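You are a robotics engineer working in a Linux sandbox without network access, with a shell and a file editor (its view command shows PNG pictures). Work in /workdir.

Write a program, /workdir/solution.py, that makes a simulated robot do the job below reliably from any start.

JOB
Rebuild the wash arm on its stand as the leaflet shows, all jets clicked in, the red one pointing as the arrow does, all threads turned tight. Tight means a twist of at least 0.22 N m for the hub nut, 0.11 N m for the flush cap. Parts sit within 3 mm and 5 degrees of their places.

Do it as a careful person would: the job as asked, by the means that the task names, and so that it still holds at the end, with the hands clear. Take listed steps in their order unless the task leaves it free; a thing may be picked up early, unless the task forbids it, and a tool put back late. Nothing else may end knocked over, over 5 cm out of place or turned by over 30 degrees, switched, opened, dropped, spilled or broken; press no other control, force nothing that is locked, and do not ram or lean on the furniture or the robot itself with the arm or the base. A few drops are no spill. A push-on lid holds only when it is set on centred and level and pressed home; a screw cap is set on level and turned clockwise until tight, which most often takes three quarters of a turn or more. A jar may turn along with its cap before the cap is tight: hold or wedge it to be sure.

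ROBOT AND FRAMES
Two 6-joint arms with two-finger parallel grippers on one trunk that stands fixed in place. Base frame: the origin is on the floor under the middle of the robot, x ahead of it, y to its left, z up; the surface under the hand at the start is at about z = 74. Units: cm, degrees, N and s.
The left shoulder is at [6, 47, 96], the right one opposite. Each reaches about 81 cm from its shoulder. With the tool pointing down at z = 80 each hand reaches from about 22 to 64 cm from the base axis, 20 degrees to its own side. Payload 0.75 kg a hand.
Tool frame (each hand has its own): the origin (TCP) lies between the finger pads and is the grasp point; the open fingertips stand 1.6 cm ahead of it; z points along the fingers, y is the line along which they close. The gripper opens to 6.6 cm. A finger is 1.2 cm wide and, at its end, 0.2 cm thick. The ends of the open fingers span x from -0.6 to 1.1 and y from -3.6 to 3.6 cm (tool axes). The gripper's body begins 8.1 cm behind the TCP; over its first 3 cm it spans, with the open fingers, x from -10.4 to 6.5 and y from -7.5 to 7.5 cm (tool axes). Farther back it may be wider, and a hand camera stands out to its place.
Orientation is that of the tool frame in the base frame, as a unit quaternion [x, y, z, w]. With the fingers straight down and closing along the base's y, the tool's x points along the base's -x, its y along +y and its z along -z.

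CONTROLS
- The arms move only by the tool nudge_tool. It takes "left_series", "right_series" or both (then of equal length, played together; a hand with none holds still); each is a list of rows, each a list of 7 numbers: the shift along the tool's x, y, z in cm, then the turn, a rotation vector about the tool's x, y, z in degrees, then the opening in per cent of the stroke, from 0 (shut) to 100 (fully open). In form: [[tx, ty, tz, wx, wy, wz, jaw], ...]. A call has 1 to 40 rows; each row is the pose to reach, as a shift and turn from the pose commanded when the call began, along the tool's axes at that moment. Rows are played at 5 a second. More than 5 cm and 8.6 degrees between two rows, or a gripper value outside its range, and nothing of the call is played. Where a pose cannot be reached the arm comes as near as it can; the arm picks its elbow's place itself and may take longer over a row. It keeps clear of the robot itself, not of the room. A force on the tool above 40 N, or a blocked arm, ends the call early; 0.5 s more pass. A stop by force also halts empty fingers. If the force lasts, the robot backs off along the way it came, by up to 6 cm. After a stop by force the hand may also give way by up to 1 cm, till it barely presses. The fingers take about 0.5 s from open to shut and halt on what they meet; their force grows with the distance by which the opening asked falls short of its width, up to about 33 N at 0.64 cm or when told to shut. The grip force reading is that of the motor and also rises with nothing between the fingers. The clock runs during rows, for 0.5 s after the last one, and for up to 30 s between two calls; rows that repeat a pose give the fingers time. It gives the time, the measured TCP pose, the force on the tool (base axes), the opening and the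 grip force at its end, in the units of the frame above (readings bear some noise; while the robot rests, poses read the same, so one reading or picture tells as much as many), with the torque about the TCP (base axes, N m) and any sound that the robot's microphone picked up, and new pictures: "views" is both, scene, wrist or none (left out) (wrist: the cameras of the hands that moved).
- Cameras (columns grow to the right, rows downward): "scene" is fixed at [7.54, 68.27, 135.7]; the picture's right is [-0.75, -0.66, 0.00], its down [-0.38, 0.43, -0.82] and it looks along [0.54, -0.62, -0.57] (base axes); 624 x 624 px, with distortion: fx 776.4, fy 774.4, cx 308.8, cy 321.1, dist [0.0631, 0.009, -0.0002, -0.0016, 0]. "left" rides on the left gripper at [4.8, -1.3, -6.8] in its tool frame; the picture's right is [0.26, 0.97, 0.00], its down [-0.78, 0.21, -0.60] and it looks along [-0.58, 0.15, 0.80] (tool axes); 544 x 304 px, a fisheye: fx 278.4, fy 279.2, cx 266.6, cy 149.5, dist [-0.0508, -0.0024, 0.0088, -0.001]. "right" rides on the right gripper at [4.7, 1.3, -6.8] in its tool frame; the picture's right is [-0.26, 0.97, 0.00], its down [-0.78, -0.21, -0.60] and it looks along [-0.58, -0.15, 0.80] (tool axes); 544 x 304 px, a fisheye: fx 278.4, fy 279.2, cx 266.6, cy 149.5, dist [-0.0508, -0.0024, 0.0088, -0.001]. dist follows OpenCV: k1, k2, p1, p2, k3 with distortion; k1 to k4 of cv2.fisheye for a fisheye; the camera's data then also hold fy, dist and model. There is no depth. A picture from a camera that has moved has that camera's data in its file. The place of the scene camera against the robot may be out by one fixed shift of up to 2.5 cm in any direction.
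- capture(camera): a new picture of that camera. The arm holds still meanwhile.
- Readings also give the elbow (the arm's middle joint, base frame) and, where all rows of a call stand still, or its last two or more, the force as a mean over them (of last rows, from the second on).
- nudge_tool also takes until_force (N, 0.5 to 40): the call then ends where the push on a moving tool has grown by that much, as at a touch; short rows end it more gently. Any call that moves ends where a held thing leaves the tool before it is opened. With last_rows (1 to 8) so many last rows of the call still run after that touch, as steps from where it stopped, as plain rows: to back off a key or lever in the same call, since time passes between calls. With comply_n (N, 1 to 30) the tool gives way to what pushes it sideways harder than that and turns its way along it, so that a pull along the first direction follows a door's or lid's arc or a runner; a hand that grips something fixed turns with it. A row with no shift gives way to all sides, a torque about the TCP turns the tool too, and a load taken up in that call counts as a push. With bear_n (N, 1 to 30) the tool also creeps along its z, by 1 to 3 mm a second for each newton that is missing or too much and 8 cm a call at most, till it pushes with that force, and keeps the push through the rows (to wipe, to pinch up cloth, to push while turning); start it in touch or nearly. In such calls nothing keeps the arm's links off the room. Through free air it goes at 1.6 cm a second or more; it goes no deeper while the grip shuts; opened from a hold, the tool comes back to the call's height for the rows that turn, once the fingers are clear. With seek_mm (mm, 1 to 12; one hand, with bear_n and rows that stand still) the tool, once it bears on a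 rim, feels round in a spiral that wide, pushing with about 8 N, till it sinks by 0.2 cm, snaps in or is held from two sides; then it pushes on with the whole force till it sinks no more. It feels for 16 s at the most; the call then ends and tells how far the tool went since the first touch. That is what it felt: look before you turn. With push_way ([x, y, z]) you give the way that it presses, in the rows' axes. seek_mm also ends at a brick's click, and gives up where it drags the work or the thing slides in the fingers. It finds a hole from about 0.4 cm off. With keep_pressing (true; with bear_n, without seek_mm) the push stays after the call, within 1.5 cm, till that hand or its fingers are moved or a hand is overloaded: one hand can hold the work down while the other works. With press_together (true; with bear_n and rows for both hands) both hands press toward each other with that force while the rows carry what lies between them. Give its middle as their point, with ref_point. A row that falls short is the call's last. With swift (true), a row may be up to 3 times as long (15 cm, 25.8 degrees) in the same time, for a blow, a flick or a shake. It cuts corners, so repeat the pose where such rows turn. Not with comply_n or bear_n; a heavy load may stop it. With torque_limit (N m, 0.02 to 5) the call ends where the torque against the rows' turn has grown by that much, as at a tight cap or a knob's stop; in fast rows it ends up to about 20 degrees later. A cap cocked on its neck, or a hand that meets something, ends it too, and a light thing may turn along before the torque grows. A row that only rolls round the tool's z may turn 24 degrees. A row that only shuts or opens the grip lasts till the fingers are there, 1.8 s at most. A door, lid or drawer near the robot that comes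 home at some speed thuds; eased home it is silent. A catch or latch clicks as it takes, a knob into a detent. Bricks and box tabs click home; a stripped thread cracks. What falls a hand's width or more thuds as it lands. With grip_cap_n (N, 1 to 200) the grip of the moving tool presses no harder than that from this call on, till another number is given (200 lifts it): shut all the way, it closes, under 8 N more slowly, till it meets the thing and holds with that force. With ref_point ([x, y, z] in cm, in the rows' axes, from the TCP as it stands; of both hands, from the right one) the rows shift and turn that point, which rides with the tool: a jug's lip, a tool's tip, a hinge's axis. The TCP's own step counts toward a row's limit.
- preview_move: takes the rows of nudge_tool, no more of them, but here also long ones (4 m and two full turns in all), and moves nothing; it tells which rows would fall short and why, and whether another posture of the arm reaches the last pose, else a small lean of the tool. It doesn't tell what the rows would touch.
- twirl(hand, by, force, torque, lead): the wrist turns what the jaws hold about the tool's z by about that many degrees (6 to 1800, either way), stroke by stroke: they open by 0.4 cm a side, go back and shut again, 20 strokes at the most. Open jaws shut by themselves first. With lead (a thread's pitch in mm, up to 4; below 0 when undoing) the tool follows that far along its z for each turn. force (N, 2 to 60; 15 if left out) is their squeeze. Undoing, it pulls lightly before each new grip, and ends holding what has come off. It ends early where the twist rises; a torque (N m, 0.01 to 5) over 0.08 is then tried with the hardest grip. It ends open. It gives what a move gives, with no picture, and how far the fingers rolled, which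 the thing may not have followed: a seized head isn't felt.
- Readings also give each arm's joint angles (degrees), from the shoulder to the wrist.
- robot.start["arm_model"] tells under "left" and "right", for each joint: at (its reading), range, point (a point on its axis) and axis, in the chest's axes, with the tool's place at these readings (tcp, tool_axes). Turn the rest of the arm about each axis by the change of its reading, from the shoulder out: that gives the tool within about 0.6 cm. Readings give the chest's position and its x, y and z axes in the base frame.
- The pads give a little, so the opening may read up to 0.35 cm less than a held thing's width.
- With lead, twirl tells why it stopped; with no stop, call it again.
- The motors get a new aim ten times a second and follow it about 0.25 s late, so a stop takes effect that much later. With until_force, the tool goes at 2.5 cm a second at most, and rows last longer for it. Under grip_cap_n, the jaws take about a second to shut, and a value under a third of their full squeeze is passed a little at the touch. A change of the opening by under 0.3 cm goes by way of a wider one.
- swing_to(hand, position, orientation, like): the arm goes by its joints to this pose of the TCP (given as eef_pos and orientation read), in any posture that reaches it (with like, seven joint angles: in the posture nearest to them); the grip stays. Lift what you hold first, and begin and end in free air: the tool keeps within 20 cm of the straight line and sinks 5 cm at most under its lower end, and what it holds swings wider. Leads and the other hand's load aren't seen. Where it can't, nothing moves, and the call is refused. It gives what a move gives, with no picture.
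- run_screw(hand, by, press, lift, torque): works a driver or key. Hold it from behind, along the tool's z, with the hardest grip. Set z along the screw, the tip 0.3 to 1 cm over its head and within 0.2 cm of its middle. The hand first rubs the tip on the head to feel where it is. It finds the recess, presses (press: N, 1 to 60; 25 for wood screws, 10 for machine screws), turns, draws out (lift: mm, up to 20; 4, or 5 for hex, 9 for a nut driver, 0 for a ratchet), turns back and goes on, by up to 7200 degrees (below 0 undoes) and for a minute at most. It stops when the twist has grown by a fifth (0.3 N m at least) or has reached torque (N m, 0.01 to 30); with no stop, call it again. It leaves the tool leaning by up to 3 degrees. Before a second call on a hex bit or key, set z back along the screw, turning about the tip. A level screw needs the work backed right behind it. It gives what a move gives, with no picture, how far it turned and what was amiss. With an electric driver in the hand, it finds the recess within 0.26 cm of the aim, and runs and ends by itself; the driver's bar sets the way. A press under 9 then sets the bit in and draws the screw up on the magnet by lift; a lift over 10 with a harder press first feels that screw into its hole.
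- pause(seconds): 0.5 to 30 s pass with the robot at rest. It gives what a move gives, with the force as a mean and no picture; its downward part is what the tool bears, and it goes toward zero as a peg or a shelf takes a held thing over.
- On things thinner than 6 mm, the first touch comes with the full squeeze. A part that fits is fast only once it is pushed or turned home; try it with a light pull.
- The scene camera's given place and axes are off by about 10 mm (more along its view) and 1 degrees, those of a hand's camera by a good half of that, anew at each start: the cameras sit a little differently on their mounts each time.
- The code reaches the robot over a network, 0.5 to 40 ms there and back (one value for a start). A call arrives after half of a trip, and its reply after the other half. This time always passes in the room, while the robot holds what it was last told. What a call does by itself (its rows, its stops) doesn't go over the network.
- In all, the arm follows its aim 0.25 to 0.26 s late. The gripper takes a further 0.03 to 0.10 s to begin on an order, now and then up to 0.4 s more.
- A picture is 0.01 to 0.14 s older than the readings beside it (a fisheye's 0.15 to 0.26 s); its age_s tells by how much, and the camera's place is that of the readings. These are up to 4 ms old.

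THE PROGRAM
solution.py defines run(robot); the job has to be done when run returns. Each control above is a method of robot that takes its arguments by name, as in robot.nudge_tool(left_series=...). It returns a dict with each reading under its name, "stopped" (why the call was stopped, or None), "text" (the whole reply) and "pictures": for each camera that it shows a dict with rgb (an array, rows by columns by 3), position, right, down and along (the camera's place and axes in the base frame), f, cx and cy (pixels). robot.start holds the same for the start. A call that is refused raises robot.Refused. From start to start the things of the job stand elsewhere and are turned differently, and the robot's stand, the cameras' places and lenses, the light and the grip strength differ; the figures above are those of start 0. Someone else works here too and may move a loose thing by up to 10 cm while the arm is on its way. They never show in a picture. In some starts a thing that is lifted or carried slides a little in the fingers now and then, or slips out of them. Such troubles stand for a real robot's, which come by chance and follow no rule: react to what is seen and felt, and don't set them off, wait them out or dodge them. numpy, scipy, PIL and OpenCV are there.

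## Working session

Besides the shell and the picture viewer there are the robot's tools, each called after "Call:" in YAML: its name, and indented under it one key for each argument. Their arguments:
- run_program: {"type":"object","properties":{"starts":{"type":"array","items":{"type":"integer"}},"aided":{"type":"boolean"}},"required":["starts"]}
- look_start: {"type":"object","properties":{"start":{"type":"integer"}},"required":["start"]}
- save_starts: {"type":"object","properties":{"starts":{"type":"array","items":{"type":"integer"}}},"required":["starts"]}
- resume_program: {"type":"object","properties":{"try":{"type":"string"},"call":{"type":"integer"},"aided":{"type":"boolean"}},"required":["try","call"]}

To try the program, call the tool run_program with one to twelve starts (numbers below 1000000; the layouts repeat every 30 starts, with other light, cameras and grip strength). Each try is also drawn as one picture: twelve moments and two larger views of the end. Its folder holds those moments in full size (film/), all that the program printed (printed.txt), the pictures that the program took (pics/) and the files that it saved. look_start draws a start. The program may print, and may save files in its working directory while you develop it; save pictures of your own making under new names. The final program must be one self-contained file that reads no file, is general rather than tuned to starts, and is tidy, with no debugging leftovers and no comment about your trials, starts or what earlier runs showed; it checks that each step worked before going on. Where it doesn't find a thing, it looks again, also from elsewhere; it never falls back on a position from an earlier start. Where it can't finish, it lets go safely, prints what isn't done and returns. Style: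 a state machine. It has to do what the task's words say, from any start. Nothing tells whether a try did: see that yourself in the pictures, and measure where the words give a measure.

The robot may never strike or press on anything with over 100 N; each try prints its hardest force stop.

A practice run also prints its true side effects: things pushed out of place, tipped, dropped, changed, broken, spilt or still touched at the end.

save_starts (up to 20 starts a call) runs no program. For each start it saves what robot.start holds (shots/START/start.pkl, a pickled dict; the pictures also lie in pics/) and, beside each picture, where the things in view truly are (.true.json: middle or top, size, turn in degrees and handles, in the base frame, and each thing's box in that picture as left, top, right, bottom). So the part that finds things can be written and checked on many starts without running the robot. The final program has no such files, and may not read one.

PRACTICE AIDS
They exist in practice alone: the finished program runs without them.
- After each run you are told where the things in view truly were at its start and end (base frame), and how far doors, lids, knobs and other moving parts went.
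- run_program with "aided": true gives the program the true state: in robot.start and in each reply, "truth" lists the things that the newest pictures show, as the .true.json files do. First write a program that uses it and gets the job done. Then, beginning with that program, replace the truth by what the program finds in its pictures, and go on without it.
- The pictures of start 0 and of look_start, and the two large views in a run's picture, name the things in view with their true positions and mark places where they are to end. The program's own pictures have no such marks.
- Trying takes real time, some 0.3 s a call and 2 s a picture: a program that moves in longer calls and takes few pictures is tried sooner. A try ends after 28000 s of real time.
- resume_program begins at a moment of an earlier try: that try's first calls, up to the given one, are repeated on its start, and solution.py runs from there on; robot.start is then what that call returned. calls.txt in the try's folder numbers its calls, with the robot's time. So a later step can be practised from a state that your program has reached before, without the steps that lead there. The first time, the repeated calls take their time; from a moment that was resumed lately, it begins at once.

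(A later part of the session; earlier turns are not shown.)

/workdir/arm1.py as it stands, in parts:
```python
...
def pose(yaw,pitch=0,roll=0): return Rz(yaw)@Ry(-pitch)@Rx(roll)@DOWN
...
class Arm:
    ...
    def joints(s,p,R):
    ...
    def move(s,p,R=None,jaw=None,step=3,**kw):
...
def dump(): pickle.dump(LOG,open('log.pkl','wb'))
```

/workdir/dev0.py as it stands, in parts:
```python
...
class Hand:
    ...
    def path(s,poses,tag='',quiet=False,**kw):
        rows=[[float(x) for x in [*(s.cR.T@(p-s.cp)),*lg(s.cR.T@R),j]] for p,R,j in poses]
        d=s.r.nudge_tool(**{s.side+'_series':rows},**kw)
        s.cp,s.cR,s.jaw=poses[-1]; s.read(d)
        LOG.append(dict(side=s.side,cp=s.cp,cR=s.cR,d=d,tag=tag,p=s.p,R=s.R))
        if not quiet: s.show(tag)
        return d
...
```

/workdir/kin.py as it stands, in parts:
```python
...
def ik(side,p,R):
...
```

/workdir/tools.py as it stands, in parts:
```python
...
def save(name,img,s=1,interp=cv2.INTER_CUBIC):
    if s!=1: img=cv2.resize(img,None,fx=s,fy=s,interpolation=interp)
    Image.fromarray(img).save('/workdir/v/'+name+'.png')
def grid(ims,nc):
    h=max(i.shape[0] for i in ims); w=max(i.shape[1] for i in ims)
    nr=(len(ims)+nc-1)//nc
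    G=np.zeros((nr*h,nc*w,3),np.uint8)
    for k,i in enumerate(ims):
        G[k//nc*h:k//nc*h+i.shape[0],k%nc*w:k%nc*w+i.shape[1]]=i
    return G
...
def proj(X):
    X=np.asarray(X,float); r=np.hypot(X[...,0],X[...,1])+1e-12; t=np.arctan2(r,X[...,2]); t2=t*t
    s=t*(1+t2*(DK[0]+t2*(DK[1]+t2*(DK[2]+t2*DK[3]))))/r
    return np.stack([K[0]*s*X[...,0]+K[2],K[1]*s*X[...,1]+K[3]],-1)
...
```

```bash
cd /workdir; d=$(ls -d runs/* | tail -1); cat $d/out.txt | grep -v lower | grep -v "r grip at" | cut -c1-400
```

```text
r  at [38.51 -1.36 81.75] off [-0.01 -0.3   0.65  0.02 -0.7   0.14] F [-0.5, -1.7, -1.5] [0.29, -0.13, -0.06] w 1.48 23.6 602.7 ['heard: pop']
r grip cap at [ 59.45 -24.48  76.58] off [ 0.07  0.93  0.08 -0.02  0.09  0.21] F [1.3, -0.1, 5.6] [-0.02, 0.15, 0.0] w 2.47 24.3 622.2 
   truth held flush cap [58.9, -24.7, 81.9] 24.0 1 rel [-0.26 -0.17 -0.62]
r cap on at [41.12 -7.11 82.79] off [ 0.07  0.69  0.72  0.13 -0.42  0.01] F [-4.2, -5.8, 2.3] [0.03, 0.02, -0.05] w 2.53 24.2 641.0 
   truth  flush cap [41.2, -7.3, 82.2] 150.0 0 rel [ 0.08 -0.19 -0.59]
r stroke at [41.33 -7.35 82.46] off [0.4  0.6  0.21 0.16 0.31 0.21] F [2.8, 1.1, 0.6] [0.15, -0.3, 0.04] w 2.48 24.1 647.6 
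199.6346122887007
   truth  flush cap [41.2, -7.3, 81.8] -50.0 0 rel [-0.13  0.05 -0.66]
r stroke at [41.25 -7.42 82.57] off [0.37 0.89 0.06 0.33 0.22 0.4 ] F [-2.6, -5.3, 3.7] [0.18, -0.4, 0.09] w 2.51 23.8 669.4 
199.49044759961305
   truth  flush cap [41.1, -7.4, 81.5] 128.0 0 rel [-0.15  0.02 -1.07]
r stroke at [41.14 -7.78 82.1 ] off [ 0.66  0.68  0.37  0.24 -0.48  0.62] F [0.3, -1.9, 6.6] [0.32, -0.16, 0.06] w 2.59 23.1 694.4 
199.32227041064118
   truth  flush cap [40.8, -7.6, 81.4] -73.0 0 rel [-0.34  0.18 -0.7 ]
r stroke at [40.91 -7.79 82.21] off [ 0.45  0.64  0.52  0.39 -0.32  0.64] F [2.4, 1.3, 7.4] [0.31, -0.21, 0.07] w 2.5 23.9 714.8 
199.25772119408805
   truth  flush cap [40.7, -7.7, 81.3] 92.0 0 rel [-0.21  0.09 -0.91]
r stroke at [40.78 -7.65 81.94] off [ 0.07  1.11 -0.51 -0.06  0.75 -0.09] F [1.5, 2.2, 0.1] [-0.23, 0.23, -0.14] w 2.59 23.9 738.2 ['stopped in row 14 (right hand): the torque grew by the amount asked; the commanded pose is now the measured one']
126.51546406080548
   truth  flush cap [40.3, -7.9, 81.3] -37.0 0 rel [-0.48 -0.25 -0.64]
   spin 26.3 off 3.00 [0.11, -0.18, 0.21] 2.58 [40.78 -7.65 81.94]
   spin 29.3 off 2.97 [0.26, -0.2, 0.17] 2.58 [40.78 -7.67 81.94]
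   truth  flush cap [40.3, -7.9, 81.3] -40.0 0 rel [-0.48 -0.23 -0.64]
   spin 32.4 off 2.85 [0.36, -0.15, 0.23] 2.58 [40.79 -7.69 81.94]
   spin 35.0 off 3.26 [0.15, -0.04, 0.25] 2.59 [40.8  -7.73 81.92]
   spin 38.6 off 2.64 [0.18, -0.26, 0.21] 2.63 [40.83 -7.75 81.93]
   spin 41.8 off 2.45 [-0.03, 0.09, 0.18] 2.6 [40.82 -7.78 81.92]
   truth  flush cap [40.3, -7.9, 81.3] -43.0 0 rel [-0.52 -0.12 -0.62]
   spin 45.1 off 2.17 [-0.12, 0.26, 0.14] 2.59 [40.85 -7.79 81.95]
   spin 48.4 off 1.90 [-0.14, 0.23, 0.09] 2.59 [40.92 -7.81 81.95]
   spin 51.8 off 1.50 [0.17, -0.26, 0.05] 2.55 [40.92 -7.85 81.96]
   spin 53.9 off 2.37 [-0.07, 0.15, 0.18] 2.48 [40.97 -7.87 81.95]
   truth  flush cap [40.3, -7.9, 81.2] -43.0 0 rel [-0.67 -0.03 -0.75]
   spin 56.5 off 2.78 [-0.17, 0.26, 0.25] 2.51 [40.97 -7.89 81.95]
   spin 58.3 off 3.97 [0.13, -0.3, 0.46] 2.51 [40.99 -7.91 81.95]
   spin 61.2 off 4.05 [0.13, -0.31, 0.48] 2.5 [41.05 -7.96 81.95]
   spin 64.6 off 3.65 [0.15, -0.34, 0.4] 2.53 [41.14 -8.02 81.95]
   truth  flush cap [40.3, -7.9, 81.3] -43.0 0 rel [-0.84  0.12 -0.65]
   truth  flush cap [40.3, -7.9, 81.3] -43.0 0 rel [-0.82  0.06 -6.03]
```

```bash
cd /workdir
mkdir -p src; cat > src/a_base.py <<'E'
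"""Rebuilds the wash arm on its stand, in the order of the leaflet.

The hand cameras survey the counter, and the same pictures calibrate both arms. Things are
located by fitting the outlines of their shapes to the edges in the pictures. A state machine
then brings the stand within reach and fits one part after the other. Units: cm, degrees, N, s.
"""
import math
from collections import namedtuple

import cv2
import numpy as np
from scipy import ndimage
from scipy.spatial import cKDTree
from scipy.spatial.transform import Rotation

# ---------------------------------------------------------------- geometry

X, Y, Z = np.eye(3)
TABLE = 74.0
DOWN = np.diag([-1.0, 1.0, -1.0])


class Trouble(Exception):
    """A step has not worked; the state machine looks again and retries."""


def norm(v):
    return float(np.linalg.norm(v))


def turn(vector):
    """Rotation matrix of a rotation vector."""
    return cv2.Rodrigues(np.radians(np.asarray(vector, float)))[0]


def turn_of(matrix):
    """Rotation vector of a rotation matrix."""
    return np.degrees(cv2.Rodrigues(np.ascontiguousarray(matrix))[0].ravel())


def wrap(angle):
    return (angle + 180.0) % 360.0 - 180.0


def heading(v):
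    return math.degrees(math.atan2(v[1], v[0]))


def angle_between(a, b):
    return math.degrees(math.acos(min(1.0, max(-1.0, float(a @ b)))))


def swing(a, b):
    """The shortest rotation that takes the direction a to the direction b."""
    axis = np.cross(a, b)
    return turn(axis / max(norm(axis), 1e-9) * angle_between(a, b))


class Pose:
    """A frame: its origin p and its axes, the columns of R."""

    def __init__(self, p=(0, 0, 0), R=None):
        self.p = np.array(p, float)
        self.R = np.eye(3) if R is None else R

    def __matmul__(self, other):
        return Pose(self.p + self.R @ other.p, self.R @ other.R)

    def __add__(self, shift):
        return Pose(self.p + shift, self.R)

    def inverse(self):
        return Pose(-self.p @ self.R, self.R.T)

    def place(self, points):
        return np.asarray(points) @ self.R.T + self.p

    def local(self, points):
        return (np.asarray(points) - self.p) @ self.R

    def turned(self, R, about):
        return Pose(about + R @ (self.p - about), R @ self.R)

    @property
    def yaw(self):
        return heading(self.R[:, 0])

    @property
    def tilt(self):
        return angle_between(self.R[:, 2], Z)


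def flat(x, y, yaw=0.0, z=TABLE):
    return Pose((x, y, z), turn(Z * yaw))


# ---------------------------------------------------------------- arm model

SIGN = {"left": 1.0, "right": -1.0}
UPPER_ARM, FOREARM, HAND = np.array([5.955, 0.0, 30.0]), 30.0, 19.97
JOINT_AXES = (Z, Y, Y, Z, Y, Z)
JOINT_LOW = np.array([-170.0, -95.0, 22.0, -100.0, 18.0, -168.0])
JOINT_HIGH = np.array([170.0, 68.0, 160.0, 100.0, 118.0, 168.0])
STIFFNESS = np.array([43.0, 265.0, 227.0, 10.0, 37.0, 10.0])    # N m per radian
REST_OFFSET = np.array([0.0, -0.9, 0.0, 0.0, -0.4, 0.0])        # command less reading, mid-friction
SLIDING_BAND = np.array([0.07, 0.9, 0.3, 0.05, 0.1, 0.1])
STICKING_BAND = np.array([0.3, 1.3, 1.0, 0.5, 0.7, 0.5])
RUN_UP = np.array([0.6, 2.6, 1.6, 1.0, 1.2, 1.0])
STROKE = 6.6

# An arm's errors: joint zeros, joint flex, place of the shoulder, place of the camera.
ZERO, FLEX, BASE_TURN, BASE_SHIFT, EYE_SHIFT, EYE_TURN = (
    slice(0, 6), slice(6, 10), slice(10, 13), slice(13, 16), slice(16, 19), slice(19, 22))
ERROR_SPREAD = np.array([1, 1, 1, 2.5, 2.5, 3] + [0.05, 0.1, 0.5, 0.5] + [0.3] * 3 + [0.4] * 3
                        + [0.7] * 3 + [0.5] * 3)


def shoulder(side):
    return np.array([6.0, 47.0 * SIGN[side], 96.0])


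def forward(side, q):
    """The tool's pose, and a point and the direction of each joint's axis."""
    p, R, points, axes = shoulder(side), np.eye(3), [], []
    for angle, axis, link in zip(q, JOINT_AXES, (0 * Z, UPPER_ARM, FOREARM * Z, 0 * Z, 0 * Z, HAND * Z)):
        R = R @ turn(axis * angle)
        points.append(p)
        axes.append(R @ axis)
        p = p + R @ link
    return Pose(p, R), np.array(points), np.array(axes)


def backward(side, tool):
    """Joint angles for a tool pose; the arm is stretched out where the pose is too far."""
    wrist = tool.p - tool.R[:, 2] * HAND - shoulder(side)
    upper, offset = norm(UPPER_ARM), math.atan2(UPPER_ARM[0], UPPER_ARM[2])
    cosine = min(1.0, max(-1.0, (wrist @ wrist - upper ** 2 - FOREARM ** 2) / (2 * upper * FOREARM)))
    bend = math.acos(cosine)
    lean = (math.atan2(math.hypot(wrist[0], wrist[1]), wrist[2])
            - math.atan2(FOREARM * math.sin(bend), upper + FOREARM * cosine))
    M = (turn(Z * heading(wrist)) @ turn(Y * math.degrees(lean + bend))).T @ tool.R
    return np.degrees([math.atan2(wrist[1], wrist[0]), lean - offset, bend + offset,
                       math.atan2(M[1, 2], M[0, 2]), math.acos(min(1.0, M[2, 2])),
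                       math.atan2(M[2, 1], -M[2, 0])])


def weight_torques(side, q):
    """Torques of the links' weight on the shoulder, the elbow and the first two wrist joints."""
    tool, points, axes = forward(side, q)
    centres = np.array([points[1:3].mean(0), points[2:4].mean(0), points[4] + tool.R[:, 2] * 7])
    loads = np.array([[0.8, 0.7, 0.9], [0, 0.7, 0.9], [0, 0, 0.9], [0, 0, 0.9]]) * 0.098
    levers = loads @ centres - loads.sum(1)[:, None] * points[1:5]
    return levers[:, 0] * axes[1:5, 1] - levers[:, 1] * axes[1:5, 0]


def camera_mount(side, errors=None):
    """The hand camera in the tool's frame."""
    s = -SIGN[side]
    u, _, v = np.linalg.svd([[-0.2555 * s, -0.776, -0.5767], [0.9668, -0.205 * s, -0.1523 * s],
                             [0.0, -0.5965, 0.8026]])
    mount = Pose((4.79, 1.25 * s, -6.79), u @ v)
    if errors is None:
        return mount
    return Pose(mount.p + errors[EYE_SHIFT], turn(errors[EYE_TURN]) @ mount.R)


def true_tool(side, errors, q):
    """Where the tool really is at these joint readings."""
    q = q + errors[ZERO] + np.r_[0, errors[FLEX] * weight_torques(side, q), 0]
    return forward(side, q)[0].turned(turn(errors[BASE_TURN]), shoulder(side)) + errors[BASE_SHIFT]
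E
cat > survey_dev.py <<'E'
import sys; sys.path.insert(0,'/workdir')
from arm1 import *
POSES=[(27,42,95,15,-12,0,100),(44,46,93,35,-5,8,100),(57,42,94,-15,0,-8,100),(55,24,93,5,5,10,100),(42,26,96,70,-10,0,40),
       (47,9,94,-45,5,-10,100),(33,4,95,-5,-5,8,100),(25,20,94,-70,-12,-8,100),(42,14,92,-140,0,5,40),(42,30,92,-25,12,0,40)]
def run(robot):
    A={s:Arm(robot,s,np.zeros(24)) for s in ('left','right')}
    out=[]
    A['right'].move([30,-46,97],pose(0))
    for s,g in (('left',1),('right',-1)):
        H=A[s]
        for x,y,z,yaw,pitch,roll,jaw in POSES:
            H.move([x,g*y,z],pose(g*yaw,pitch,g*roll),jaw=jaw,step=4); d=robot.capture(camera=s)
            out.append(dict(side=s,pic=d['pictures'][s],w=H.w,q=H.q))
        H.move([30,g*46,97],pose(0),step=4)
    pickle.dump(out,open('survey.pkl','wb'))
E
cat > an10.py <<'E'
from tools import *; from kin import *; from an1 import mount; from arm1 import pose; from survey_dev import POSES
np.set_printoptions(precision=0,suppress=True,linewidth=200)
xs,ys=np.meshgrid(np.arange(22,80,3.),np.arange(60,-61,-4.),indexing='ij'); G=np.stack([xs,ys,xs*0+75],-1); N=np.zeros(xs.shape,int)
L=pickle.load(open('runs/004_start0/log.pkl','rb'))
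for s,g in (('left',1),('right',-1)):
    J=[(l['last'][s+'_gripper_width'],l['d']['pictures'][s]['rgb']) for l in L if l['tag']=='jaw' and l['side']==s]
    for x,y,z,yaw,pitch,roll,jaw in POSES:
        p=np.array([x,g*y,z]);R=pose(g*yaw,pitch,g*roll); q=ik(s,p,R)
        if g>0: print(q)
        im=min(J,key=lambda j:abs(j[0]-jaw*.066))[1]; m=cv2.erode((im.max(2)>62).astype(np.uint8),np.ones((19,19)))
        mp,mR=mount(s); X=(G-p-R@mp)@(R@mR); u=np.round(proj(X)).astype(int); ok=(u>10).all(-1)&(u<[534,294]).all(-1)&(np.linalg.norm(X,axis=-1)<42); u[~ok]=0
        N+=ok&(m[u[...,1],u[...,0]]>0)
for r,x in zip(N[::-1],xs[::-1,0]): print(int(x),''.join('%2d'%v for v in r))
E
python3 an10.py
```

```text
[ -9. -15. 129.  -5.  78. -22.]
[ -3.  14.  97.   3.  78. -39.]
[-3. 35. 62. -8. 85. 13.]
[-29.  42.  51.  11.  88. -35.]
[-26.  13.  93. -10.  73. -93.]
[-39.  42.  50. -11.  85.   7.]
[-58.  41.  50.   1.  99. -53.]
[-52.   8. 105.  -4.  81.  18.]
[-42.  26.  81.  -1.  68.  98.]
[-25.   6. 111.   0.  51.  -0.]
79  0 0 0 1 0 0 2 2 2 1 0 0 0 0 0 0 0 0 0 0 0 0 0 0 0 0 0 0 0 0 0
76  0 0 0 1 0 1 2 2 2 1 0 0 0 0 0 0 0 0 0 0 0 1 1 1 1 0 0 0 0 0 0
73  0 0 0 0 0 1 1 2 2 2 0 0 0 0 0 2 0 0 0 0 1 2 2 2 1 2 2 0 1 0 0
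70  1 0 0 0 0 1 1 2 2 3 2 1 0 0 0 1 1 0 0 0 0 2 1 1 0 1 0 0 0 1 0
67  1 1 0 1 0 1 1 3 2 3 2 1 0 0 1 1 1 1 0 1 2 2 0 0 0 0 0 0 0 0 0
64  1 1 2 1 0 1 1 2 3 3 2 2 0 1 1 2 2 3 1 2 2 2 0 0 0 0 0 0 1 2 0
61  2 1 3 2 2 1 1 2 4 4 3 2 2 2 3 2 3 3 3 0 2 1 0 0 0 0 3 0 2 0 0
58  2 3 4 2 3 3 1 3 5 5 2 2 2 2 2 3 3 2 5 3 1 1 1 2 1 2 3 1 1 0 0
55  3 3 3 2 3 4 1 4 7 2 4 3 3 2 2 2 3 2 3 1 1 0 2 3 5 2 2 2 2 1 1
52  3 2 4 3 1 3 3 1 2 1 3 3 2 3 4 3 2 5 2 2 1 0 0 1 2 3 2 0 0 1 0
49  1 3 5 5 3 4 1 2 2 2 0 2 1 2 5 5 4 4 1 2 0 0 0 1 2 2 1 0 0 0 0
46  1 3 5 5 4 3 2 2 3 2 1 0 1 4 4 6 4 3 1 1 0 1 1 1 2 2 1 0 0 1 0
43  1 0 4 2 4 3 2 2 2 2 1 1 2 3 2 3 2 2 1 0 1 2 0 0 0 1 1 1 0 0 0
40  1 0 2 2 2 2 2 3 3 3 0 2 4 4 4 2 2 1 2 2 0 3 2 0 1 1 1 2 1 0 0
37  2 0 0 1 1 2 1 2 2 4 2 3 3 2 4 2 1 2 2 0 3 2 2 0 0 1 1 1 1 1 0
34  1 1 1 1 1 1 1 1 1 2 3 3 4 1 3 5 3 2 3 1 2 3 0 2 0 0 0 0 1 1 0
31  1 1 0 1 1 1 0 2 3 4 3 5 2 3 3 5 5 3 2 4 3 4 1 2 0 0 0 1 0 1 0
28  1 1 0 0 1 1 2 3 5 2 1 2 1 1 1 1 2 3 1 1 2 3 3 1 0 0 0 1 1 1 0
25  1 0 0 0 1 1 2 3 3 2 2 1 1 2 1 1 1 3 0 0 0 3 0 0 2 1 1 1 1 0 0
22  2 1 0 0 1 2 1 1 2 2 1 1 1 2 1 0 1 1 0 0 1 3 0 0 0 1 1 1 1 1 0
```

```bash
cd /workdir; cat > an11.py <<'E'
import sys; sys.path.insert(0,'src')
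from a_base import *; import tools,pickle
from tools import proj,save,grid
C=pickle.load(open('cal004.pkl','rb')); F=pickle.load(open('fing.pkl','rb'))[20:].reshape(6,6)
def section(h,x0,x1,y0,y1,w,s): return [(x,s*(w/2+y),1.57-h) for x in (x0,x1) for y in (y0,y1)]
SEC=[(0,-.1,.87,0,.17),(4.2,-1.55,1.75,.42,1.98),(5.0,-1.8,2.0,.45,3.0),(6.3,-2.0,2.0,.5,3.3),(9.7,-2.0,2.0,-.6,2.2)]
ims=[]
for ci,(n,side) in enumerate(C):
  if ci not in (0,3): continue
  J=[(l['last'][side+'_gripper_width'],l['d']['pictures'][side]['rgb']) for l in pickle.load(open(f'runs/004_start{n}/log.pkl','rb')) if l['tag']=='jaw' and l['side']==side]
  print([j[0] for j in J])
  e=np.zeros(22); e[16:]=C[n,side][6:12]+F[ci]; m=camera_mount(side,e)
  for w0 in (6.6,3.3,1.5):
    w,im=min(J,key=lambda j:abs(j[0]-w0)); im=(255*(im/255)**.5).astype(np.uint8).copy()
    for s in (1,-1):
        S=np.array([section(*a,w,s) for a in SEC])
        for k in range(len(S)):
            for a,b in [(S[k,i],S[k,j]) for i,j in ((0,1),(1,3),(3,2),(2,0))]+([(S[k,i],S[k+1,i]) for i in range(4)] if k<len(S)-1 else []):
                u=proj(m.local(a+np.linspace(0,1,12)[:,None]*(b-a))); cv2.polylines(im,[np.round(u*8).astype(np.int32)],False,(255,255,0),1,cv2.LINE_AA,3)
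    ims.append(im)
save('a',grid(ims,3))
E
python3 an11.py
```

```text
[5.32, 3.99, 2.62, 1.3, 0.01, 6.59]
[5.29, 4.01, 2.62, 1.33, 0.02, 6.57]
```

View /workdir/v/a.png

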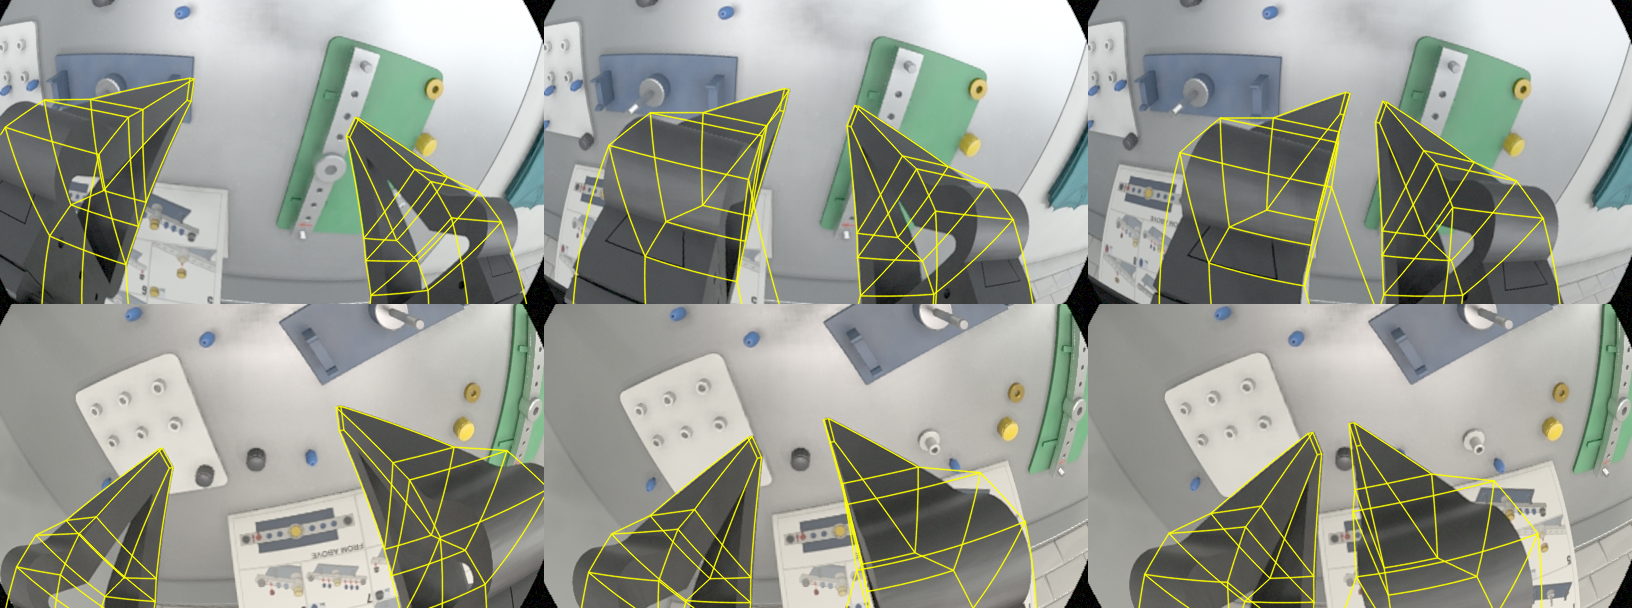

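```bash
cd /workdir; cat > src/b_camera.py <<'E'


# ---------------------------------------------------------------- fingers and pictures

FINGERTIP, PAD_MIDDLE = 1.57, 0.35
# Sections of a finger: distance behind the tip, from x, to x, from y, to y (beyond half the opening).
FINGER = np.array([(0.0, -0.10, 0.87, 0.00, 0.17), (4.2, -1.55, 1.75, 0.42, 1.98),
                   (5.2, -1.90, 2.00, 0.45, 3.30), (6.5, -2.00, 2.00, 0.50, 3.70),
                   (9.7, -2.00, 2.00, 0.00, 3.00)])


def finger_corners(width, sign, behind):
    """The four corners of a finger's sections, in the tool's frame."""
    x0, x1, y0, y1 = (np.interp(behind, FINGER[:, 0], FINGER[:, k]) for k in range(1, 5))
    z = FINGERTIP - np.asarray(behind, float)
    return np.stack([np.stack([x, sign * (width / 2 + y), z], -1) for x in (x0, x1) for y in (y0, y1)], -2)


class Lens:
    """A fisheye lens."""

    def __init__(self, picture):
        self.f = np.array([picture["f"], picture["fy"]])
        self.centre = np.array([picture["cx"], picture["cy"]])
        self.series = np.r_[picture["dist"][3::-1], 1.0]

    def pixels(self, points):
        r = np.hypot(points[..., 0], points[..., 1]) + 1e-12
        t = np.arctan2(r, points[..., 2])
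        t2, (a, b, c, d, _) = t * t, self.series
        scale = t * (1 + t2 * (d + t2 * (c + t2 * (b + t2 * a)))) / r
        return points[..., :2] * scale[..., None] * self.f + self.centre

    def rays(self, pixels):
        xy = (np.asarray(pixels, float) - self.centre) / self.f
        r = np.hypot(xy[..., 0], xy[..., 1]) + 1e-12
        t = r
        for _ in range(8):
            t = r / np.polyval(self.series, t * t)
        return np.concatenate([xy * (np.sin(t) / r)[..., None], np.cos(t)[..., None]], -1)


def fill_hull(mask, pixels, value=1):
    hull = cv2.convexHull(np.round(np.clip(pixels, -2000, 2000) * 8).astype(np.int32))
    cv2.fillConvexPoly(mask, hull, value, cv2.LINE_8, 3)


def grow(mask, by):
    disc = cv2.getStructuringElement(cv2.MORPH_ELLIPSE, (2 * by + 1, 2 * by + 1))
    return cv2.dilate(mask.astype(np.uint8), disc) > 0


def sample(image, pixels, how=cv2.INTER_LINEAR):
    """The image's values at an array of pixels of shape (rows, columns, 2)."""
    return cv2.remap(image, pixels.astype(np.float32), None, how, borderMode=cv2.BORDER_REPLICATE)


def within(mask, pixels):
    """Whether each pixel lies on the mask; those off the picture don't."""
    u = np.round(pixels).astype(int)
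    on = (u >= 0).all(-1) & (u[..., 0] < mask.shape[1]) & (u[..., 1] < mask.shape[0])
    u[~on] = 0
    return on & mask[u[..., 1], u[..., 0]]


class View:
    """A hand camera's picture, with the joint readings that it was taken at."""

    def __init__(self, arm, picture):
        self.arm, self.width, self.lens, self.rgb = arm, arm.width, Lens(picture), picture["rgb"]
        u, _, v = np.linalg.svd(np.array([picture["right"], picture["down"], picture["along"]]).T)
        self.q = backward(arm.side, Pose(picture["position"], u @ v) @ camera_mount(arm.side).inverse())
        self.tone = np.sqrt(self.rgb.astype(np.float32))
        self.refresh()

    def camera(self, errors):
        return true_tool(self.arm.side, errors, self.q) @ camera_mount(self.arm.side, errors)

    def refresh(self):
        """Works out the camera's pose and the free part of the picture from the arm's calibration."""
        mount = camera_mount(self.arm.side, self.arm.errors)
        self.tool = true_tool(self.arm.side, self.arm.errors, self.q)
        self.eye = self.tool @ mount
        self.fingers = np.zeros(self.rgb.shape[:2], np.uint8)
        for sign in (1, -1):
            corners = finger_corners(self.width, sign, np.arange(0, 9.7, 0.6))
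            corners = np.concatenate([corners, (corners[:, :2] + corners[:, 2:]) / 2], 1)
            sections = self.lens.pixels(mount.local(corners))
            for a, b in zip(sections, sections[1:]):
                fill_hull(self.fingers, np.r_[a, b])
        rows, columns = np.indices(self.fingers.shape)
        radius = np.hypot(columns - self.lens.centre[0], rows - self.lens.centre[1]) / self.lens.f[0]
        self.free = ~grow(self.fingers, 3) & (radius < 0.96)
        self.free[:3] = self.free[-3:] = self.free[:, :3] = self.free[:, -3:] = False

    def pixels(self, points):
        return self.lens.pixels(self.eye.local(points))

    def rays(self, pixels):
        return self.lens.rays(pixels) @ self.eye.R.T

    def sees(self, points):
        return within(self.free, self.pixels(points))
E
cat > src/c_arm.py <<'E'


# ---------------------------------------------------------------- arm control

TRAVEL_HEIGHT = TABLE + 15.0


def downward(yaw, pitch=0.0, roll=0.0):
    """Fingers down, the camera looking toward yaw; with pitch the fingers lean that way too."""
    return turn(Z * yaw) @ turn(-Y * pitch) @ turn(X * roll) @ DOWN


class Arm:
    """One arm, moved in the calibrated frame, with its joints' friction allowed for."""

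    def __init__(self, robot, side):
        self.robot, self.side = robot, side
        self.errors = np.zeros(len(ERROR_SPREAD))
        self.offset = REST_OFFSET.copy()
        self.sounds = []
        self.read(robot.start)
        self.command = self.q.copy()
        self.opening = self.width

    def read(self, reply):
        def value(name):
            return reply[f"{self.side}_{name}"]
        self.q = backward(self.side, Pose(value("eef_pos"), Rotation.from_quat(value("orientation")).as_matrix()))
        self.width = value("gripper_width")
        self.twist = -value("wrist_torque")[2]
        self.sounds += [line for line in reply["text"].splitlines() if line.startswith("heard")]

    @property
    def tool(self):
        return true_tool(self.side, self.errors, self.q)

    def distance(self, point):
        return norm((point - shoulder(self.side))[:2])

    def bearing(self, point):
        return heading(point - shoulder(self.side))

    def joints(self, tool):
        """The readings at which the tool really has this pose."""
        return self.corrected(tool, backward(self.side, tool))

    def corrected(self, tool, ideal):
        q = ideal - self.errors[ZERO]
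        for _ in range(2):
            q = q + wrap(ideal - backward(self.side, true_tool(self.side, self.errors, q)))
        return q

    def leeway(self, tool):
        """How far the joints are from their limits at this pose; below 0 it is out of reach."""
        q = backward(self.side, tool) - self.errors[ZERO]
        return float(np.minimum(q - JOINT_LOW, JOINT_HIGH - q).min())

    def play(self, commands, opening=None, **options):
        """Sends joint commands as rows. Gives the reason for a stop, if there was one."""
        if opening is not None:
            self.opening = opening
        jaw = min(100.0, 100.0 * self.opening / STROKE)
        path = [self.command]
        for q in commands:
            a, b = forward(self.side, path[-1])[0], forward(self.side, q)[0]
            rows = 1 + int(max(norm(a.p - b.p) / 4.5, norm(turn_of(a.R.T @ b.R)) / 8.1))
            path += list(np.linspace(path[-1], q, rows + 1)[1:])
        while len(path) > 1:
            origin = forward(self.side, path[0])[0].inverse()
            steps = [origin @ forward(self.side, q)[0] for q in path[1:41]]
            rows = [[round(float(v), 4) for v in (*s.p, *turn_of(s.R), jaw)] for s in steps]
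            reply = self.robot.nudge_tool(**{f"{self.side}_series": rows}, **options)
            path = path[len(rows):]
            self.command = path[0]
            self.read(reply)
            if reply["stopped"] or "out of reach" in reply["text"]:
                self.command = self.q.copy()
                return reply["stopped"] or "out of reach"
        return None

    def run(self, commands, opening=None):
        stopped = self.play(commands, opening)
        if stopped:
            raise Trouble(f"the {self.side} arm was stopped: {stopped}")

    def resync(self):
        """In free air the command lies within the joints' friction of the readings."""
        self.command = self.q + REST_OFFSET + np.clip(self.command - self.q - REST_OFFSET, -STICKING_BAND, STICKING_BAND)
        self.offset = (self.offset + REST_OFFSET) / 2

    def follow(self, path, opening=None, relax=True):
        """Goes through joint readings, leading each joint by its friction."""
        commands, last = [], self.q
        for q in path:
            commands.append(q + self.offset + SLIDING_BAND * np.clip((q - last) / 0.05, -1, 1))
            last = q
        self.run(commands + [commands[-1]] * 2 + [last + self.offset] * relax, opening)

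    def line(self, start, goal, step):
        """Readings along a straight line of the TCP, the wrist's joints turning evenly."""
        a, b = backward(self.side, start), backward(self.side, goal)
        rows = 1 + int(max(norm(goal.p - start.p) / step, abs(b - a).max() / 6.5))
        return [self.joints(Pose(start.p + (goal.p - start.p) * t, forward(self.side, a + (b - a) * t)[0].R))
                for t in np.arange(1, rows + 1) / rows]

    def go(self, *goals, opening=None, step=3.0):
        path, start = [], self.tool
        for goal in goals:
            path += self.line(start, goal, step)
            start = goal
        self.follow(path, opening)

    def reachable(self, tool):
        """The pose, drawn toward the shoulder as far as the arm's length demands."""
        inward = -turn(Z * self.bearing(tool.p))[:, 0]
        while backward(self.side, tool)[2] < JOINT_LOW[2] + 3:
            tool = tool + inward * 0.3
        return tool

    def travel(self, goal, opening=None, height=TRAVEL_HEIGHT):
        """Goes up, across and down to a pose in free air."""
        start = self.tool
        over = [self.reachable(t + Z * max(0.0, height - t.p[2])) for t in (start, goal)]
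        self.go(*over, goal, opening=opening, step=4.0)
        self.resync()

    def descent(self, goal):
        """The readings at a pose, and the way that each joint turns as the tool sinks there."""
        q = self.joints(goal)
        way = np.where(self.joints(goal + -0.5 * Z) - q < -0.02, -1.0, 1.0)
        return q, way, [q + self.offset + way * (SLIDING_BAND - RUN_UP * k) for k in (1, 1, 0.5, 0.2)]

    def land(self, goal, tolerance=0.08, tries=4):
        """Comes down exactly on a pose: each try has the same run-up and corrects the last one's error."""
        for attempt in range(tries):
            q, way, run_up = self.descent(goal)
            self.run(run_up + [q + self.offset + way * SLIDING_BAND] * 2)
            self.offset = self.offset + np.clip(q - self.q, -1, 1) * (0.6 if attempt else 0.9)
            miss = goal.p - self.tool.p
            if norm(miss[:2]) < tolerance and abs(miss[2]) < 1.8 * tolerance:
                break

    def sink(self, goal, depth, run_up=True):
        """Goes straight down from a pose; where it meets something, it leans on it lightly."""
        _, way, commands = self.descent(goal)
        depths = np.r_[np.linspace(0, depth, 2 + int(depth / 0.25)), depth, depth]
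        self.run(commands * run_up + [self.joints(goal + -d * Z) + self.offset + way * SLIDING_BAND for d in depths])

    def bearing_down(self, q, force):
        """The command that pushes straight down with a force at these readings."""
        tool, points, axes = forward(self.side, q)
        bend = np.degrees(-force * np.cross(axes, tool.p - points)[:, 2] / 100 / STIFFNESS)
        return q + self.offset + bend + np.clip(bend / 0.1, -1, 1) * SLIDING_BAND

    def press(self, force):
        self.run([self.bearing_down(self.q, force)] * 3)

    def grip(self, opening):
        self.run([self.command] * 3, opening)

    def look(self):
        return View(self, self.robot.capture(camera=self.side)["pictures"][self.side])

    def park(self):
        self.travel(Pose((30, 46 * SIGN[self.side], TABLE + 23), DOWN))
E
cat > build.py <<'E'
import glob
open('/workdir/main.py','w').write(''.join(open(f).read() for f in sorted(glob.glob('/workdir/src/*.py'))))
E
python3 build.py; cat > an12.py <<'E'
from main import *; import tools
st=tools.start(0); print({k:v for k,v in st['pictures']['left'].items() if k!='rgb'})
class Rb: start=st
A=Arm(Rb,'left'); M={}
for w in (6.6,3.0):
    A.width=w; v=View(A,st['pictures']['left']); M[w]=~grow(~v.free,9)
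xs,ys=np.meshgrid(np.arange(24,78,2.),np.arange(58,-7,-2.),indexing='ij'); G=np.stack([xs,ys,xs*0+75.3],-1)
wt=np.where(np.hypot(xs-6,ys-47)<76,1,.3)
rng=np.random.default_rng(0); C=[]
while len(C)<6000:
    c=(int(rng.uniform(22,58)),int(rng.uniform(0,52)),int(rng.uniform(92,101)),5*int(rng.uniform(-30,30)),5*int(rng.uniform(-4,6)),5*int(rng.uniform(-3,4)))
    t=Pose(c[:3],downward(*c[3:]))
    if A.leeway(t)<8 or t.place([-10.4,0,-9])[0]>(64 if c[1]<22 else 70) or t.place([-10.4,0,-9])[0]<20: continue
    e=t@camera_mount('left'); Xc=e.local(G); d=np.linalg.norm(Xc,axis=-1); steep=(e.p[2]-75)/d
    C.append((c,within(M[6.6],v.lens.pixels(Xc))*np.clip((47-d)/12,0,1)*np.clip((steep-.5)/.15,0,1)))
Q=np.array([c[1].ravel() for c in C]); w=wt.ravel()
f=lambda N:((1-np.exp(-N/1.2))*w).sum(-1)
sel=list(rng.choice(len(C),10))
for it in range(5):
    for k in range(len(sel)):
        N=Q[sel[:k]+sel[k+1:]].sum(0); sel[k]=f(N+Q).argmax()
N=Q[sel].sum(0).reshape(xs.shape)
for r,x in zip(N[::-1],xs[::-1,0]): print(int(x),''.join('%d'%round(v) for v in r))
for k in sorted(sel,key=lambda k:C[k][0][3]): print(C[k][0],backward('left',Pose(C[k][0][:3],downward(*C[k][0][3:]))).round())
E
python3 an12.py
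```

```text
{'position': array([ 29.4 ,   7.79, 109.14]), 'right': array([-0.2507,  0.968 ,  0.0151]), 'down': array([0.7832, 0.1936, 0.5908]), 'along': array([ 0.569 ,  0.1599, -0.8066]), 'f': 278.4, 'cx': 266.6, 'cy': 149.5, 'fy': 279.2, 'dist': array([-0.0508, -0.0024,  0.0088, -0.001 ]), 'model': 'fisheye', 'age_s': 0.219}
76 111122223333244333132221111000000
74 121233233343344332332322111100000
72 222233433333444432333332211110000
70 222333433333444433333332221111110
68 233454343333444443333322222122111
66 333444444334455453432222223222211
64 234444443434465544322222333333221
62 223444444434465543322223333333221
60 233344444443445433322333333443321
58 222244444434434333333333334444332
56 222233445555334444433444444444321
54 333333335554333344444444444333322
52 222233334444344334443322233333332
50 222223334343334443333222333333332
48 222223332443333344333323333333222
46 222233323443333244444443333333222
44 222332222433333244433345433333222
42 112232222233333234432334554433321
40 124332222333334333433334444333332
38 333432222333334234433343444422232
36 333333323333344223453334444432221
34 222333344433344234354325444333221
32 222233344433343334343334343332211
30 122222344333343334445433444332211
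28 122223333333443334433333443332222
26 112223333333443334333333433332222
24 111122221122222222223233233322222
(43, 10, 97, -145, -10, -5) [-49.  39.  49.  10.  96.  96.]
(50, 22, 92, -90, -15, 0) [-34.  39.  59.  12.  91.  55.]
(56, 29, 94, -65, -10, -5) [-21.  51.  33.   3. 107.  44.]
(54, 23, 93, -60, -5, 0) [-28.  44.  47.   3.  93.  32.]
(30, 3, 94, -15, -15, 0) [-57.  40.  53. -10.  98. -43.]
(30, 32, 94, -15, -10, -5) [-27.  -4. 119.  -7.  74. -10.]
(56, 37, 94, 25, 0, 0) [-11.  33.  65.   0.  82. -36.]
(57, 39, 95, 55, -10, 0) [ -6.  38.  54.  -9.  93. -61.]
(53, 35, 94, 70, -15, 0) [ -8.  29.  72. -15.  82. -76.]
(46, 32, 94, 135, -15, -5) [ -20.    7.  106.   -2.   51. -154.]
```

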